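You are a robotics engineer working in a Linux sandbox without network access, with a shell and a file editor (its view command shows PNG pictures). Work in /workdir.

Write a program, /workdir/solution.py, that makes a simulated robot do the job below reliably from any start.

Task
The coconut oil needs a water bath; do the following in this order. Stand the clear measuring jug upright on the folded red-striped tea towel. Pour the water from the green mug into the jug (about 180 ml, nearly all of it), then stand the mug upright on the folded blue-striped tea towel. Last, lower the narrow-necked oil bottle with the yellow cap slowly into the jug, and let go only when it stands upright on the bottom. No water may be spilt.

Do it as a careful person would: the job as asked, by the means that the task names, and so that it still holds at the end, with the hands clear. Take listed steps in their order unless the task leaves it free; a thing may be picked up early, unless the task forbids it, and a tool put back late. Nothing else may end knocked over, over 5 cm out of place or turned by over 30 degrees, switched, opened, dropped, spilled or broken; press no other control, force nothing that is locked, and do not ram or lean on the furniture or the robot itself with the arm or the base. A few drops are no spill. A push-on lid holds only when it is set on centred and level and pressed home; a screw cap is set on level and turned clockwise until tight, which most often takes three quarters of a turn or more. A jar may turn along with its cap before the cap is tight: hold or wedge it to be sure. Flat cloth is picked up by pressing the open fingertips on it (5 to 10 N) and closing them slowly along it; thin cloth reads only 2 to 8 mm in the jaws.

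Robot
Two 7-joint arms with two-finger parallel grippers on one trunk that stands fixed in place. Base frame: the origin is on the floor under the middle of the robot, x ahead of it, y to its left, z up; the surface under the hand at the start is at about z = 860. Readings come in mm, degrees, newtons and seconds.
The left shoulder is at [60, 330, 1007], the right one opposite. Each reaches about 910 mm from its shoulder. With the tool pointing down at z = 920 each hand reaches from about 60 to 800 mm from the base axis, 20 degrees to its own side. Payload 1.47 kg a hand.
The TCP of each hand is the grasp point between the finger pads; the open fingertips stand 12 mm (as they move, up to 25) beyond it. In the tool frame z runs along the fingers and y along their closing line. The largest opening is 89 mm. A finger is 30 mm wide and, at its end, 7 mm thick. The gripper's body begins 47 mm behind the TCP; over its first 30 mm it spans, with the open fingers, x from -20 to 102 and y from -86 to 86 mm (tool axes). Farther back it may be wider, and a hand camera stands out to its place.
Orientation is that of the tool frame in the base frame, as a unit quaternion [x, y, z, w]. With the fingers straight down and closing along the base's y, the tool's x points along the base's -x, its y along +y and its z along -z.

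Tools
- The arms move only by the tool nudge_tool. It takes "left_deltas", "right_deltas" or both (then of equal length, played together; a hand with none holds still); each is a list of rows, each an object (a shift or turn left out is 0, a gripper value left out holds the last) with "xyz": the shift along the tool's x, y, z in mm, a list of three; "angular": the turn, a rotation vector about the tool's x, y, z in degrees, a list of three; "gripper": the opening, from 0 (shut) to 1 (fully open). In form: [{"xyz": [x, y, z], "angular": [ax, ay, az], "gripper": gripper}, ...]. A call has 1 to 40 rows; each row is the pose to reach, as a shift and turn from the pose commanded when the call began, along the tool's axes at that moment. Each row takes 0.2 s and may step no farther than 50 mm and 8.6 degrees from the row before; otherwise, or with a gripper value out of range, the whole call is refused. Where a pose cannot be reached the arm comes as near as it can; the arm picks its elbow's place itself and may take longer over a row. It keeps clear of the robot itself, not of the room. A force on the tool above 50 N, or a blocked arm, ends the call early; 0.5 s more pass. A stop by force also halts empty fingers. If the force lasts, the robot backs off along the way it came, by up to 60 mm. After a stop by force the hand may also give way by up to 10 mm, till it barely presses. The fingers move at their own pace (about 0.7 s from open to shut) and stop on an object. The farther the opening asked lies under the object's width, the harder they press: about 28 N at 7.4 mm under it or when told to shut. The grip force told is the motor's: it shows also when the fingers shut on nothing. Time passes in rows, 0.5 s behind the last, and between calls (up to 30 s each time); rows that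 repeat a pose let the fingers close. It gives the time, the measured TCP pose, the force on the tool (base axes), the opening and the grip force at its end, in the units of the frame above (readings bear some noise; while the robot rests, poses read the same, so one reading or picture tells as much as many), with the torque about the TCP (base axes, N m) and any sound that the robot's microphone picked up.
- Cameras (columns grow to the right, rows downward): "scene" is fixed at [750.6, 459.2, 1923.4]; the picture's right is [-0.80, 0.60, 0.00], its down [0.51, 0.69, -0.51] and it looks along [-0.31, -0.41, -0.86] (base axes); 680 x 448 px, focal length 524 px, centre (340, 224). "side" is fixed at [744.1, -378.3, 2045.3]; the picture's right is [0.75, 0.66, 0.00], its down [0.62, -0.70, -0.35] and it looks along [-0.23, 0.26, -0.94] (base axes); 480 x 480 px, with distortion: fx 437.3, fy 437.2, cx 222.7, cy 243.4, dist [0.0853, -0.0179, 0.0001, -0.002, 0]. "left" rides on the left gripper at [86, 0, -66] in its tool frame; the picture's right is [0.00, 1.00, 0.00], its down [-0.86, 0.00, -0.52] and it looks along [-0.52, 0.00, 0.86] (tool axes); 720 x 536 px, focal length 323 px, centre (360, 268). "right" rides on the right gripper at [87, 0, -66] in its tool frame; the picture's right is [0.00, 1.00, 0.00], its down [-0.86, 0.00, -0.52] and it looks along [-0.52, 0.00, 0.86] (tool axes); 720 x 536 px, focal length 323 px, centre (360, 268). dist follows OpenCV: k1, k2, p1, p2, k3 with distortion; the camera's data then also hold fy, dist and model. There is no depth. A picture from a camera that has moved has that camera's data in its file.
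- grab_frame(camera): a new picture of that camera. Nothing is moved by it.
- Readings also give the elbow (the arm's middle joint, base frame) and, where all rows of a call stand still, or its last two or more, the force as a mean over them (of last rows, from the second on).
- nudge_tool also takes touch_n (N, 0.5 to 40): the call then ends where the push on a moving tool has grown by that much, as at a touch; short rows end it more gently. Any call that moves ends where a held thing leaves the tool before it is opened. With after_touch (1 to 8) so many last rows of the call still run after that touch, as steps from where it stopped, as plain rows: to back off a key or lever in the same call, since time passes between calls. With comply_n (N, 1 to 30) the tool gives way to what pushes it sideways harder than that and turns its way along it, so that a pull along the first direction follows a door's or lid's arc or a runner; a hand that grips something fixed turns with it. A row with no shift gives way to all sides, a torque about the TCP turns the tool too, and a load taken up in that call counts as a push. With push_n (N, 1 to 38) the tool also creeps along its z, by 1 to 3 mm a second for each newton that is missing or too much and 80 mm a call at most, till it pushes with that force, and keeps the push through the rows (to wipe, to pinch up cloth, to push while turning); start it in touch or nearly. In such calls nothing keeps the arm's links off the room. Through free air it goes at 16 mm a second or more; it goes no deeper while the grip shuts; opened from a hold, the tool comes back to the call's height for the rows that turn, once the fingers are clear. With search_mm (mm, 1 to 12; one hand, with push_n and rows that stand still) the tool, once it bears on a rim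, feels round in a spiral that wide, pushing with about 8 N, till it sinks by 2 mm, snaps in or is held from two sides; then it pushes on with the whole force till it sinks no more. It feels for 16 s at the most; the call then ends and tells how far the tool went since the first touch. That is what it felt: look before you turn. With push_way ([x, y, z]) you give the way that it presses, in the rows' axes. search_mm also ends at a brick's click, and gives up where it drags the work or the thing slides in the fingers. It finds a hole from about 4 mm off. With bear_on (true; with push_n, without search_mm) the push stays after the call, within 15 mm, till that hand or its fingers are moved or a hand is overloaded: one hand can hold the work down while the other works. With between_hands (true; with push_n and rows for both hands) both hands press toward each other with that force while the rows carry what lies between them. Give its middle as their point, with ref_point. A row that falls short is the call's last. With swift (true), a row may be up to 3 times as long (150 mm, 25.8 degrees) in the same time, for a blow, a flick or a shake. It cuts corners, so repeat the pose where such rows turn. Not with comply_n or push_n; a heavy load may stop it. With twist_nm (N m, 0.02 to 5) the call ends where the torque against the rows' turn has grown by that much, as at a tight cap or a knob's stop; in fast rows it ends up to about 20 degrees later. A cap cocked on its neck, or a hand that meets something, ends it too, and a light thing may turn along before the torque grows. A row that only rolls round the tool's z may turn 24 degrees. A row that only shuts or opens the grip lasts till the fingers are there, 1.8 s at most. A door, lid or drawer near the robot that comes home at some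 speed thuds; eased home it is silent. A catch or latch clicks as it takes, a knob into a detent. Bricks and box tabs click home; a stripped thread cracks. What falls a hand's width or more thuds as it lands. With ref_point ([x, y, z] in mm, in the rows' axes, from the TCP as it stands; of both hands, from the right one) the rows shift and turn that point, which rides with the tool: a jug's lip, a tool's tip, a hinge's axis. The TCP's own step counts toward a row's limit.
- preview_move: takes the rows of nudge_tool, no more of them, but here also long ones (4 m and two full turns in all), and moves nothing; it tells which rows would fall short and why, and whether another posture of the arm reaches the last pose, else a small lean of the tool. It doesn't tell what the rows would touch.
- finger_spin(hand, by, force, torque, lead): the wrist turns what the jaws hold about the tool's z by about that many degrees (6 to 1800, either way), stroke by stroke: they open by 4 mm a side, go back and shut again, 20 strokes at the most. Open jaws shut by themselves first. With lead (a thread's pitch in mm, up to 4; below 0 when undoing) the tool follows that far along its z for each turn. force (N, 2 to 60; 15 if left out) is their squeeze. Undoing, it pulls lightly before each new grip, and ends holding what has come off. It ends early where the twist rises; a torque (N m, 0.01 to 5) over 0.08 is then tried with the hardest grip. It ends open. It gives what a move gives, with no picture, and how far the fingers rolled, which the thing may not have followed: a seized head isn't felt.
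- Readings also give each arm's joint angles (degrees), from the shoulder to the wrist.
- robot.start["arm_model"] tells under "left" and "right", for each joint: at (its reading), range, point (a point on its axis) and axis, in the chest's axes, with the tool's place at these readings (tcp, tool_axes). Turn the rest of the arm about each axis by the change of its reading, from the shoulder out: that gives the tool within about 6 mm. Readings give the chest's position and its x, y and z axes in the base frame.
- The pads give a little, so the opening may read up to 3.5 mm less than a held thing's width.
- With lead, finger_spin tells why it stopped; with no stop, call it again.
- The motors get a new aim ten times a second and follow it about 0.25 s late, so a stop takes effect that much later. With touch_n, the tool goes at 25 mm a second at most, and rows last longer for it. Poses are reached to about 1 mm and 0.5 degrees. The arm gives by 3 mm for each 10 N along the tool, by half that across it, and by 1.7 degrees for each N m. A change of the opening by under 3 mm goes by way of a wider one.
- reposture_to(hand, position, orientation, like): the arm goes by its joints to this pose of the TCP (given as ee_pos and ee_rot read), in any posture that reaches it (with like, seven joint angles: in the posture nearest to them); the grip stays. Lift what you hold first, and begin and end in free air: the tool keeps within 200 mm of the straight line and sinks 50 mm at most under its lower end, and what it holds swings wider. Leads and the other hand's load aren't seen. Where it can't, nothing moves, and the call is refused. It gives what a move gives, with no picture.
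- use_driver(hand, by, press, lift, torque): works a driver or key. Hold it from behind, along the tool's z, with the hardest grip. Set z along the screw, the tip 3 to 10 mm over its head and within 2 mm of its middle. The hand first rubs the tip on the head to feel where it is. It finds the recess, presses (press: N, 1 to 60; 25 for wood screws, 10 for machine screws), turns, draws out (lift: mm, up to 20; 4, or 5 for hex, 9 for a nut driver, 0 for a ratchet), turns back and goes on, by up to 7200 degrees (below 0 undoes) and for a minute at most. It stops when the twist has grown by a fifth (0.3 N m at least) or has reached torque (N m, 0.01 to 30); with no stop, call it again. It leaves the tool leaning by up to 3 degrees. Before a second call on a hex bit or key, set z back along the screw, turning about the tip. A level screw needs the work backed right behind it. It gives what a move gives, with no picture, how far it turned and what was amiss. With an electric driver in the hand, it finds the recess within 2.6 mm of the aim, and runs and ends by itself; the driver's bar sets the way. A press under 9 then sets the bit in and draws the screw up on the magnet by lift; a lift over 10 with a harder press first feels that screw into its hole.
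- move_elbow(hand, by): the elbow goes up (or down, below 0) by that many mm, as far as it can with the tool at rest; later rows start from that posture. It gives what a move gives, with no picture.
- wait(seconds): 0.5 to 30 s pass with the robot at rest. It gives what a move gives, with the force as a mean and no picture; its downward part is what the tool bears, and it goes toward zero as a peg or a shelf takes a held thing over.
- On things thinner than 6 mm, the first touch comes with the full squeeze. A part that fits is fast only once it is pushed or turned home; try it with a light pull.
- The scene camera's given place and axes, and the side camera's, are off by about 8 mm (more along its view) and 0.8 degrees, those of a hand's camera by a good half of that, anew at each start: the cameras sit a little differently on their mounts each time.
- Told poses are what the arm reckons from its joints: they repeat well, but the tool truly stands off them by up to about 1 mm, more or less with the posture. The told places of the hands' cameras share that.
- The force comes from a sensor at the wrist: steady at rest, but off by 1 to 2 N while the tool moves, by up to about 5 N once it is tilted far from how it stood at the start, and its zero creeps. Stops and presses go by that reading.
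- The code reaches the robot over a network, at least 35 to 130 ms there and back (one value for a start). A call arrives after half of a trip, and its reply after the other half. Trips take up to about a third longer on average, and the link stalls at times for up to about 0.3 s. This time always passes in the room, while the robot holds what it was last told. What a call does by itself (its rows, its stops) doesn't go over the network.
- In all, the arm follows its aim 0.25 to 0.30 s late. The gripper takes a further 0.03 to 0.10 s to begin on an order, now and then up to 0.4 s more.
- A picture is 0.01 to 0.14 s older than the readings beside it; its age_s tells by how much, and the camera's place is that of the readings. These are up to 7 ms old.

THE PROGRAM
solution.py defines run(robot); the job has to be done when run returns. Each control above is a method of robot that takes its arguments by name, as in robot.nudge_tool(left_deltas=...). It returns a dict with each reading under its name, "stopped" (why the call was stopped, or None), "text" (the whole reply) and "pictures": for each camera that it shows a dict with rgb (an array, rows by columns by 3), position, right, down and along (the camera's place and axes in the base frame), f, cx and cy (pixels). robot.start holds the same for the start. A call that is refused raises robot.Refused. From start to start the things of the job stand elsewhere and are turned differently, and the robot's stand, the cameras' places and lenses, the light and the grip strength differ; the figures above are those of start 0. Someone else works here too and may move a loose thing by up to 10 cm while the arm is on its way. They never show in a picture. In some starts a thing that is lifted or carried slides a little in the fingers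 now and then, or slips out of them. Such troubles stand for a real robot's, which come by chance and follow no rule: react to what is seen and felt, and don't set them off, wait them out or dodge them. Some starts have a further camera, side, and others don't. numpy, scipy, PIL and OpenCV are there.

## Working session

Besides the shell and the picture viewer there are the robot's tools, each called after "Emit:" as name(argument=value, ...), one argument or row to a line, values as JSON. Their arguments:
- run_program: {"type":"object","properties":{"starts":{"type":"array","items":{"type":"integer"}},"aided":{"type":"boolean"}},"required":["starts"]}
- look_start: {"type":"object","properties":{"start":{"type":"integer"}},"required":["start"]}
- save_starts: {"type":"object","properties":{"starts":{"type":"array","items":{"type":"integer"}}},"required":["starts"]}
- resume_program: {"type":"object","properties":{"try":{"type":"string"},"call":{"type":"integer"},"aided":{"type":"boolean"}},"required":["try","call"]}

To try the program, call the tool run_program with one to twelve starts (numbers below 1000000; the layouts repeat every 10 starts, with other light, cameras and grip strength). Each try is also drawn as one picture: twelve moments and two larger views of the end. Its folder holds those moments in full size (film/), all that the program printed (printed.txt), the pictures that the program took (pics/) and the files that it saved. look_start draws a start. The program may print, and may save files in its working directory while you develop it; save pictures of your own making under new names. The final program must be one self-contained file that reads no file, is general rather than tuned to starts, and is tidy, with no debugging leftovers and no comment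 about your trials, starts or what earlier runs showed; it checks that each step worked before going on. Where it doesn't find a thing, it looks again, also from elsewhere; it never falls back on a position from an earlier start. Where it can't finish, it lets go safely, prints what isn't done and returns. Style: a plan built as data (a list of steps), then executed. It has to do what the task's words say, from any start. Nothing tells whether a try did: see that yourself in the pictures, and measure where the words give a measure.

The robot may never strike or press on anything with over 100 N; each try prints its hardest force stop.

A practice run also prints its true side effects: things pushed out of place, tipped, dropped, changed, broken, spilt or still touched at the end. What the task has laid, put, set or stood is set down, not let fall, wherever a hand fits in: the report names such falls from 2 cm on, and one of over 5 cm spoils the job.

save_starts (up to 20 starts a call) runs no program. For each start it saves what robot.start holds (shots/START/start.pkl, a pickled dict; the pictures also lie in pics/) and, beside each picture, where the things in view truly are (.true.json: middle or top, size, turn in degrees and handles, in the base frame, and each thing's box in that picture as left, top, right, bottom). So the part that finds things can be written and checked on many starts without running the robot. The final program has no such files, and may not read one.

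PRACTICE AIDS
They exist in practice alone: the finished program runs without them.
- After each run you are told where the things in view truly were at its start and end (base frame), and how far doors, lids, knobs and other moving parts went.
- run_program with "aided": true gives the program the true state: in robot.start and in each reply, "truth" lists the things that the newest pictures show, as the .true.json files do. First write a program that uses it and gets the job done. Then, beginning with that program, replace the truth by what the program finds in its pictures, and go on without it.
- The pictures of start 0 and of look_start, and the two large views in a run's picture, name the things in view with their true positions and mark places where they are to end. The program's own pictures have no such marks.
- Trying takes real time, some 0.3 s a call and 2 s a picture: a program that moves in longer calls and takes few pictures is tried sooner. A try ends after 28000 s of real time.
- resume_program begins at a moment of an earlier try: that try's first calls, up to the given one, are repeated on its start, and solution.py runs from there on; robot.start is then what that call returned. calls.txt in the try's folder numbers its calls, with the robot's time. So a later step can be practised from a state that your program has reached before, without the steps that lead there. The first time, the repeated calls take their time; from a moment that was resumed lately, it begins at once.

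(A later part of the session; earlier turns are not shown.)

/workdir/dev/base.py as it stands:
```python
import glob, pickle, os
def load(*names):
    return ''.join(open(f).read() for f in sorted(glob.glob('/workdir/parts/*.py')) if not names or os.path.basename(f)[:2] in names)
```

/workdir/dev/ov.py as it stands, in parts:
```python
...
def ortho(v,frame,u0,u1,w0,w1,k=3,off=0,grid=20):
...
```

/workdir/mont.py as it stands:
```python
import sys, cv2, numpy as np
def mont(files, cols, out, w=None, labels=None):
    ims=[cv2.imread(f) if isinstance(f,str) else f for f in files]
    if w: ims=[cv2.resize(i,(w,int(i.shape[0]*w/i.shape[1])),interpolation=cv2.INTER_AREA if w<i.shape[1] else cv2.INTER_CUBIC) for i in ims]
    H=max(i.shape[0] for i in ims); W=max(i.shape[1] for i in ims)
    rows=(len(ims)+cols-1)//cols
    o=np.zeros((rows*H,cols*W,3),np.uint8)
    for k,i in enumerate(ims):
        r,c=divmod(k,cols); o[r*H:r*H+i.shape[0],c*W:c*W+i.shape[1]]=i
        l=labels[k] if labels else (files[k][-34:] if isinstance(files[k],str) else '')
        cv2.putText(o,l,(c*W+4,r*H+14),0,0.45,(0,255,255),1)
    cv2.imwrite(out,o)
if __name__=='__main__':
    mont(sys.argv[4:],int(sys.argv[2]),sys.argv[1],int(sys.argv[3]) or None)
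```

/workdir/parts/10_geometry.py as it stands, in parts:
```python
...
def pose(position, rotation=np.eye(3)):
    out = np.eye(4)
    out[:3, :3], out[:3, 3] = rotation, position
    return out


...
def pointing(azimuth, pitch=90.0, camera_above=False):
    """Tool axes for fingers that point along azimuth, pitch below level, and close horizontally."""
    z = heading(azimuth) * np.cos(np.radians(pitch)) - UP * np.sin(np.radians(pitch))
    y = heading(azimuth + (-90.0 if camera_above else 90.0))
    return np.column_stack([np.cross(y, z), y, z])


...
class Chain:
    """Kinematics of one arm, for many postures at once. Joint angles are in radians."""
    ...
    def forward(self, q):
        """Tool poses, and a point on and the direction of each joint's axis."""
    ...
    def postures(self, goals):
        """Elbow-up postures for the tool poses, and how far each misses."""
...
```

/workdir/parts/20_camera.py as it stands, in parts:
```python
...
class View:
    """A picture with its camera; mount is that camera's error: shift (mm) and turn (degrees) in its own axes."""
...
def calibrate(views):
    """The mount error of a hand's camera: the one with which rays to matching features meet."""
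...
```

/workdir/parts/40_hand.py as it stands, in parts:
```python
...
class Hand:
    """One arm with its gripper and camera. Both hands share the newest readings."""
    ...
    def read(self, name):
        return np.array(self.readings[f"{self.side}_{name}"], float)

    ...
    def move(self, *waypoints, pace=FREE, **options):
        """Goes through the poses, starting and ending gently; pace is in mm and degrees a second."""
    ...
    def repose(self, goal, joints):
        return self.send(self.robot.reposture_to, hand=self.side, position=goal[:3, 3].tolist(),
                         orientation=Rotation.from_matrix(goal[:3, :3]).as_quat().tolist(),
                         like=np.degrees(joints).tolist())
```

Emit:
run_program(
  starts=[2,1],
  aided=true,
)

```text
start 2: the program ran to its end; ended at 69 s after 52 calls; force stops 0; side effects: none; picture: runs/005_start2/film.png
truly, at the start (base frame, mm): measuring jug middle [429.0, 136.0, 932.0], turned 88.0 degrees; folded tea towel middle [425.0, -177.0, 868.0], turned 179.0 degrees; mug middle [439.0, -470.0, 907.0], turned 109.0 degrees; folded tea towel middle [498.0, 428.0, 868.0], turned -39.0 degrees; oil bottle middle [730.0, -97.0, 960.0], turned -86.0 degrees; jug top [428.0, 121.0, 864.0], turned 88.0 degrees; oil bottle cap middle [730.0, -97.0, 1055.0], turned -86.0 degrees; tea cup middle [737.0, -212.0, 1068.0], turned -176.0 degrees; small dip bowl middle [625.0, -136.0, 879.0], turned -84.0 degrees
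truly, at the end (base frame, mm): measuring jug middle [429.0, 136.0, 932.0], turned 88.0 degrees; folded tea towel middle [425.0, -177.0, 868.0], turned 179.0 degrees; mug middle [439.0, -470.0, 907.0], turned 109.0 degrees; folded tea towel middle [498.0, 428.0, 868.0], turned -39.0 degrees; oil bottle middle [730.0, -97.0, 960.0], turned -86.0 degrees; jug top [428.0, 121.0, 864.0], turned 88.0 degrees; oil bottle cap middle [730.0, -97.0, 1055.0], turned -86.0 degrees; tea cup middle [737.0, -212.0, 1068.0], turned -176.0 degrees; small dip bowl middle [625.0, -136.0, 879.0], turned -84.0 degrees; tea cup middle [748.0, -199.0, 968.0], turned -176.0 degrees; juice glass middle [758.0, -312.0, 977.0], turned -86.0 degrees; aluminium pot lid middle [818.0, 99.0, 983.0], turned -90.0 degrees; dinner plate middle [824.0, -292.0, 1195.0], turned -38.0 degrees; dinner plate middle [825.0, -313.0, 1195.0], turned -44.0 degrees; tea cup middle [850.0, -203.0, 1071.0], turned -176.0 degrees; glass plate middle [826.0, -335.0, 1190.0], turned -51.0 degrees
left None None [0.5 0.2] [ -56.  -27.   22.   84. -152.  -90.  154.] 7.9
right None None [0.7 0.4] [ -55.  -27.   21.   84. -152.  -90.  154.] 15.6
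left cal None [0.9 0.4] [-106.  -56.   37.   89. -134.  -92.  175.] 18.0
left scan None [0.5 0.4] [ -64.  -57.   21.  128. -102.  -56.  121.] 20.8
left scan None [0.6 0.4] [ -65.  -63.   26.  125. -104.  -56.  132.] 22.5
left scan None [1.2 0.4] [ -68.  -50.   26.  117. -104.  -55.  126.] 24.1
left cal None [1.2 0.4] [ -70.  -19.   50.   88. -133.  -90.  117.] 27.2
left scan None [1.  0.2] [ -84.  -39.   45.   85. -130.  -83.  155.] 29.9
left scan None [1.  0.3] [ -85.  -43.   47.   81. -127.  -85.  161.] 31.5
left scan None [0.6 0.1] [ -75.  -44.   35.   94. -130.  -85.  152.] 33.2
left park None [0.5 0.2] [ -59.  -22.    7.   92. -134.  -95.  113.] 35.5
right cal None [0.7 0.4] [-106.  -56.   37.   89. -134.  -92.  176.] 37.9
right scan None [0.3 0.4] [ -63.  -56.   21.  128. -103.  -55.  122.] 40.8
right scan None [0.7 0.2] [ -64.  -62.   26.  125. -105.  -55.  132.] 42.5
right scan None [0.7 0.5] [ -68.  -50.   25.  117. -104.  -55.  126.] 44.1
right cal None [0.5 0.3] [ -68.  -18.   49.   88. -134.  -89.  117.] 47.2
right scan None [0.5 0.2] [ -83.  -39.   45.   85. -131.  -82.  156.] 49.9
right scan None [0.5 0.3] [ -84.  -42.   48.   81. -128.  -85.  162.] 51.5
right scan None [0.4 0.2] [ -74.  -44.   35.   94. -132.  -84.  152.] 53.2
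right park None [0.1 0.5] [ -59.  -22.    6.   92. -134.  -95.  113.] 55.5
right None None [44.   7.1] [-102.  -28.   94.   76. -149.  -95.  175.] 57.7
left hand None [0.2 0.2] [  -2.  -15.   -3.  136.   87.   94. -122.] 64.8
right None None [42.  91.6] [-100.  -30.   90.   77. -147.  -95.  175.] 67.2

start 1: the program ran to its end; ended at 56 s after 40 calls; force stops 0; side effects: none; picture: runs/005_start1/film.png
truly, at the start (base frame, mm): measuring jug middle [591.0, 88.0, 932.0], turned -91.0 degrees; folded tea towel middle [460.0, -182.0, 868.0], turned 94.0 degrees; mug middle [408.0, -505.0, 907.0], turned 140.0 degrees; folded tea towel middle [549.0, 308.0, 868.0], turned 151.0 degrees; oil bottle middle [659.0, -60.0, 960.0], turned -13.0 degrees; jug top [591.0, 103.0, 864.0], turned -91.0 degrees; oil bottle cap middle [659.0, -60.0, 1055.0], turned -13.0 degrees
truly, at the end (base frame, mm): measuring jug middle [591.0, 88.0, 932.0], turned -91.0 degrees; folded tea towel middle [460.0, -182.0, 868.0], turned 94.0 degrees; mug middle [408.0, -505.0, 907.0], turned 140.0 degrees; folded tea towel middle [549.0, 308.0, 868.0], turned 151.0 degrees; oil bottle middle [659.0, -60.0, 960.0], turned -13.0 degrees; jug top [591.0, 103.0, 864.0], turned -91.0 degrees
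left None None [0.6 0.3] [ -56.  -27.   22.   84. -152.  -90.  154.] 7.9
right None None [0.3 0.1] [ -57.  -27.   22.   84. -152.  -90.  154.] 15.6
left cal None [0.5 0.3] [-106.  -56.   37.   89. -134.  -92.  175.] 18.0
left scan None [0.7 0.2] [ -64.  -57.   21.  128. -103.  -56.  122.] 20.9
left scan None [1.  0.3] [ -64.  -62.   26.  125. -104.  -56.  131.] 22.6
left scan None [0.9 0.3] [ -68.  -50.   26.  117. -104.  -55.  127.] 24.3
left cal None [1.  0.3] [ -69.  -20.   49.   88. -133.  -90.  116.] 27.4
left scan None [0.8 0.5] [ -84.  -39.   45.   85. -130.  -84.  156.] 30.1
left scan None [0.7 0.1] [ -85.  -43.   47.   81. -127.  -85.  161.] 31.8
left scan None [0.6 0.2] [ -75.  -44.   35.   94. -130.  -85.  152.] 33.5
left park None [0.6 0.3] [ -59.  -22.    6.   92. -134.  -95.  113.] 35.8
right cal None [0.4 0.2] [-105.  -56.   37.   89. -134.  -92.  175.] 38.3
right scan None [0.7 0.5] [ -64.  -57.   22.  128. -103.  -55.  123.] 41.2
right scan None [1.1 0.6] [ -64.  -62.   25.  125. -104.  -55.  131.] 42.9
right scan None [1.2 0.3] [ -68.  -50.   26.  117. -105.  -55.  127.] 44.6
right cal None [0.9 0.3] [ -68.  -19.   49.   88. -133.  -89.  117.] 47.7
right scan None [1.2 0.2] [ -83.  -39.   45.   86. -130.  -83.  155.] 50.4
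right scan None [0.7 0.2] [ -85.  -43.   48.   80. -128.  -85.  162.] 52.1
right scan None [1.  0.4] [ -74.  -44.   35.   94. -131.  -84.  152.] 53.9
right park None [0.5 0.5] [ -59.  -22.    6.   92. -134.  -95.  112.] 56.2
```

```bash
cd /workdir; cat > /tmp/t.py <<'E'
exec(open('/workdir/dev/ov.py').read())
np.set_printoptions(precision=1,suppress=True,linewidth=150)
s=pickle.load(open('shots/2/start.pkl','rb'))
for h,g in (('right',-1),('left',1)):
    c=Chain(s,h)
    G=np.array([pose((340,g*330,1290),pointing(0,55,True)),pose((430,g*130,1120),pointing(0,90,True)),pose((430,110,1150),pointing(-90,0,True))])
    q,m=c.postures(G); print(np.degrees(q),m); print(c.forward(q)[1][0])
E
python3 /tmp/t.py; python3 mont.py viz/a.png 4 480 runs/005_start2/film/0[0-3]*.png
```

```text
[[  0.  -51.8   0.  116.   -0.   80.9   0. ]
 [ 28.4 -10.3   0.  102.9   0.   87.4  28.4]
 [ 85.9  68.6 -74.2  44.2  -7.3 139.4  95.4]] [  0.    0.  177.3]
[[  59.9 -330.1 1007. ]
 [  59.9 -330.1 1007. ]
 [-170.5 -330.2 1188.1]
 [-138.  -330.2 1229.3]
 [ 136.3 -330.  1448.6]
 [ 136.3 -330.  1448.6]
 [ 254.1 -330.  1412.7]]
[[  -0.   -51.9   -0.   116.     0.    80.9   -0. ]
 [  28.4  -10.4   -0.   102.9    0.    87.5   28.4]
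 [  -2.2  -15.2   -2.5  136.8   87.    93.6 -121.7]] [0. 0. 0.]
[[  60.1  329.9 1007. ]
 [  60.1  329.9 1007. ]
 [-170.4  329.8 1187.9]
 [-138.   329.8 1229.2]
 [ 136.2  330.  1448.6]
 [ 136.2  330.  1448.6]
 [ 254.1  330.  1412.7]]
```

View /workdir/viz/a.png

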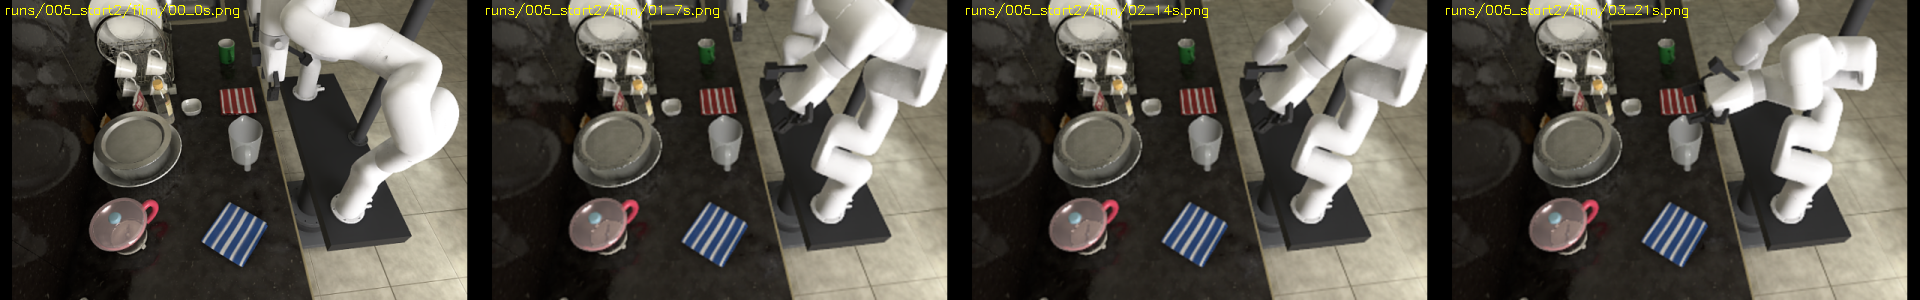

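```bash
cd /workdir; cat > solution.py <<'E'
import sys, pickle; sys.path.insert(0,'/workdir/dev')
from base import load
exec(load('00','10','40'))
def run(robot):
    rd=dict(robot.start); H={s:Hand(robot,s,rd) for s in('left','right')}
    def go(h,p,az,pi,flip=True,rep=True):
        G=pose(p,pointing(az,pi,flip)); q,_=h.chain.postures(G[None]); t=rd['time_s']
        try:
            st=h.repose(G,q[0]) if rep else h.move(G)
        except robot.Refused as e: st='REFUSED '+str(e)
        extra=[l for l in rd['text'].split('\n') if not l.startswith(('left_','right_','chest','time'))]
        print(h.side,p,az,pi,flip,rep,st,np.round(gap(G,h.pose),1),'\n  want',np.degrees(q[0]).round(),'got',np.degrees(h.joints).round(),round(rd['time_s']-t,1),extra)
    L,R=H['left'],H['right']
    go(L,(400,330,1290),0,70)
    go(L,(340,330,1290),0,55)
    go(L,(340,330,1290),0,55)
    go(R,(420,-330,1250),-60,90,False)
    go(R,(420,-330,1250),-170,90,False,False)
    go(R,(340,-330,1290),0,55,True,False)
    go(R,(340,-330,1290),0,55)
    go(R,(380,-480,1150),60,60,False)
    go(R,(400,-500,1150),-120,60,False)
    go(R,(430,-130,1200),0,90)
    go(R,(430,-130,1200),-40,90,False)
    go(R,(430,-130,1200),80,90,False)
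E
```

```text
(no output)
```

Emit:
run_program(
  starts=[2],
)

```text
start 2: the program ran to its end; ended at 33 s after 12 calls; force stops 0; side effects: none; picture: runs/006_start2/film.png
truly, at the start (base frame, mm): measuring jug middle [429.0, 136.0, 932.0], turned 88.0 degrees; folded tea towel middle [425.0, -177.0, 868.0], turned 179.0 degrees; mug middle [439.0, -470.0, 907.0], turned 109.0 degrees; folded tea towel middle [498.0, 428.0, 868.0], turned -39.0 degrees; oil bottle middle [730.0, -97.0, 960.0], turned -86.0 degrees; jug top [428.0, 121.0, 864.0], turned 88.0 degrees; oil bottle cap middle [730.0, -97.0, 1055.0], turned -86.0 degrees; tea cup middle [737.0, -212.0, 1068.0], turned -176.0 degrees; small dip bowl middle [625.0, -136.0, 879.0], turned -84.0 degrees
truly, at the end (base frame, mm): measuring jug middle [429.0, 136.0, 932.0], turned 88.0 degrees; folded tea towel middle [425.0, -177.0, 868.0], turned 179.0 degrees; mug middle [439.0, -470.0, 907.0], turned 109.0 degrees; folded tea towel middle [498.0, 428.0, 868.0], turned -39.0 degrees; oil bottle middle [730.0, -97.0, 960.0], turned -86.0 degrees; jug top [428.0, 121.0, 864.0], turned 88.0 degrees; oil bottle cap middle [730.0, -97.0, 1055.0], turned -86.0 degrees; tea cup middle [737.0, -212.0, 1068.0], turned -176.0 degrees; small dip bowl middle [625.0, -136.0, 879.0], turned -84.0 degrees; tea cup middle [748.0, -199.0, 968.0], turned -176.0 degrees; dinner plate middle [824.0, -292.0, 1195.0], turned -38.0 degrees; juice glass middle [758.0, -312.0, 977.0], turned -86.0 degrees; dinner plate middle [825.0, -313.0, 1195.0], turned -44.0 degrees; glass plate middle [826.0, -335.0, 1190.0], turned -51.0 degrees
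left (400, 330, 1290) 0 70 True True None [0.7 0.3] 
  want [ -0. -30.  -0.  96.   0.  94.  -0.] got [  0. -30.  -0.  96.  -0.  93.   0.] 3.6 []
left (340, 330, 1290) 0 55 True True None [0.6 0.1] 
  want [ -0. -52.  -0. 116.   0.  81.  -0.] got [  0. -52.  -0. 116.  -0.  81.   0.] 1.2 []
left (340, 330, 1290) 0 55 True True None [0.2 0.2] 
  want [ -0. -52.  -0. 116.   0.  81.  -0.] got [  0. -52.  -0. 116.  -0.  81.   0.] 0.8 []
right (420, -330, 1250) -60 90 False True None [0.2 0.2] 
  want [   0.  -12.    0.   82.    0.  110. -120.] got [   1.  -12.   -1.   82.   -0.  110. -120.] 2.1 []
right (420, -330, 1250) -170 90 False False None [0.3 0.1] 
  want [  0. -12.   0.  82.   0. 110. -10.] got [ -9. -12.   7.  82.   2. 110. -12.] 4.2 ["right joints allow a turn about the tool's z of: [190.0, -170.0]"]
right (340, -330, 1290) 0 55 True False None [0.5 0.3] 
  want [  0. -52.   0. 116.  -0.  81.   0.] got [-12. -52.   4. 116.   8.  82.  -8.] 2.2 ["right joints allow a turn about the tool's z of: [230.0, -230.0]"]
right (340, -330, 1290) 0 55 True True None [0.2 0.1] 
  want [  0. -52.   0. 116.  -0.  81.   0.] got [  0. -52.  -0. 116.  -0.  81.  -0.] 1.1 []
right (380, -480, 1150) 60 60 False True None [0.7 0.4] 
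  want [-43. -21.  -2. 111.  29.  97.  77.] got [-42. -21.  -3. 112.  29.  97.  77.] 2.3 []
right (400, -500, 1150) -120 60 False True None [0.3 0.1] 
  want [ -9. -12.   1. 103. -28. 100. -71.] got [-12. -12.   4. 104. -28. 100. -71.] 3.7 []
right (430, -130, 1200) 0 90 True True None [0.9 0.2] 
  want [ 28.  -6.   0.  84.   0. 101.  28.] got [ 21.  -5.   6.  84.   1. 102.  28.] 2.9 []
right (430, -130, 1200) -40 90 False True None [0.4 0.2] 
  want [  28.   -6.    0.   84.    0.  101. -112.] got [  26.   -6.    2.   84.    0.  101. -112.] 3.5 []
right (430, -130, 1200) 80 90 False True None [0.1 0.4] 
  want [ 28.  -6.   0.  84.   0. 101. 128.] got [ 24.  -6.   4.  84.   0. 101. 128.] 5.4 []
```

```bash
cd /workdir; cat > /tmp/t.py <<'E'
exec(open('/workdir/dev/ov.py').read())
np.set_printoptions(precision=2,suppress=True,linewidth=150)
for run in ('005_start1','005_start2'):
    S=pickle.load(open(f'runs/{run}/shots.pkl','rb')); M={}
    for h in('left','right'):
        P=[s for s in S if s['cam']==h and s['tag'] in('cal','scan','start','park')]
        M[h],n=calibrate([View(p) for p in P]); print(run,h,M[h],n,'prev',pickle.load(open(f'runs/004_{run[4:]}/mount.pkl','rb'))[h])
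    pickle.dump(M,open(f'runs/{run}/mount.pkl','wb'))
ims=[]
for s in [s for s in S if s['tag']=='hand']:
    v=View(s,M['left']); T=s['all']['right'][0]; d=(v.origin-T[:3,3])@T[:3,:3]; print(d)
    F=T@pose([0,0,0],np.array([[1,0,0],[0,-1,0],[0,0,-1.]]).T if abs(d[1])>abs(d[0]) else np.array([[0,1,0],[1,0,0],[0,0,-1.]]).T)
    ims.append(ortho(v,F,-130,130,-40,240,2))
ims+=[s['rgb'][...,::-1].copy() for s in S if s['tag']=='hand'][:1]
mont(ims[:1]+ims[2:],3,'viz/a.png')
E
python3 /tmp/t.py
```

```text
005_start1 left [ 1.57  3.1  -8.17  0.18  0.1   0.01] 3244 prev [ 2.2   3.69 -7.51  0.25  0.02  0.05]
005_start1 right [-1.38 -2.23  5.17 -0.05 -0.23 -0.04] 3279 prev [-1.18 -2.7   6.37 -0.05 -0.24 -0.05]
005_start2 left [-0.49 -2.26 -9.75  0.18 -0.31 -0.02] 3199 prev [-0.18 -1.59 -9.7   0.27 -0.37 -0.01]
005_start2 right [ 0.69 -3.65  3.6   0.49 -0.29  0.2 ] 1758 prev [ 1.45 -3.89  4.08  0.48 -0.32  0.18]
[  47.55 -347.11  -89.88]
[  47.55 -347.11  -89.88]
[  35.8  -348.53  -93.48]
[  35.71 -348.53  -93.59]
```

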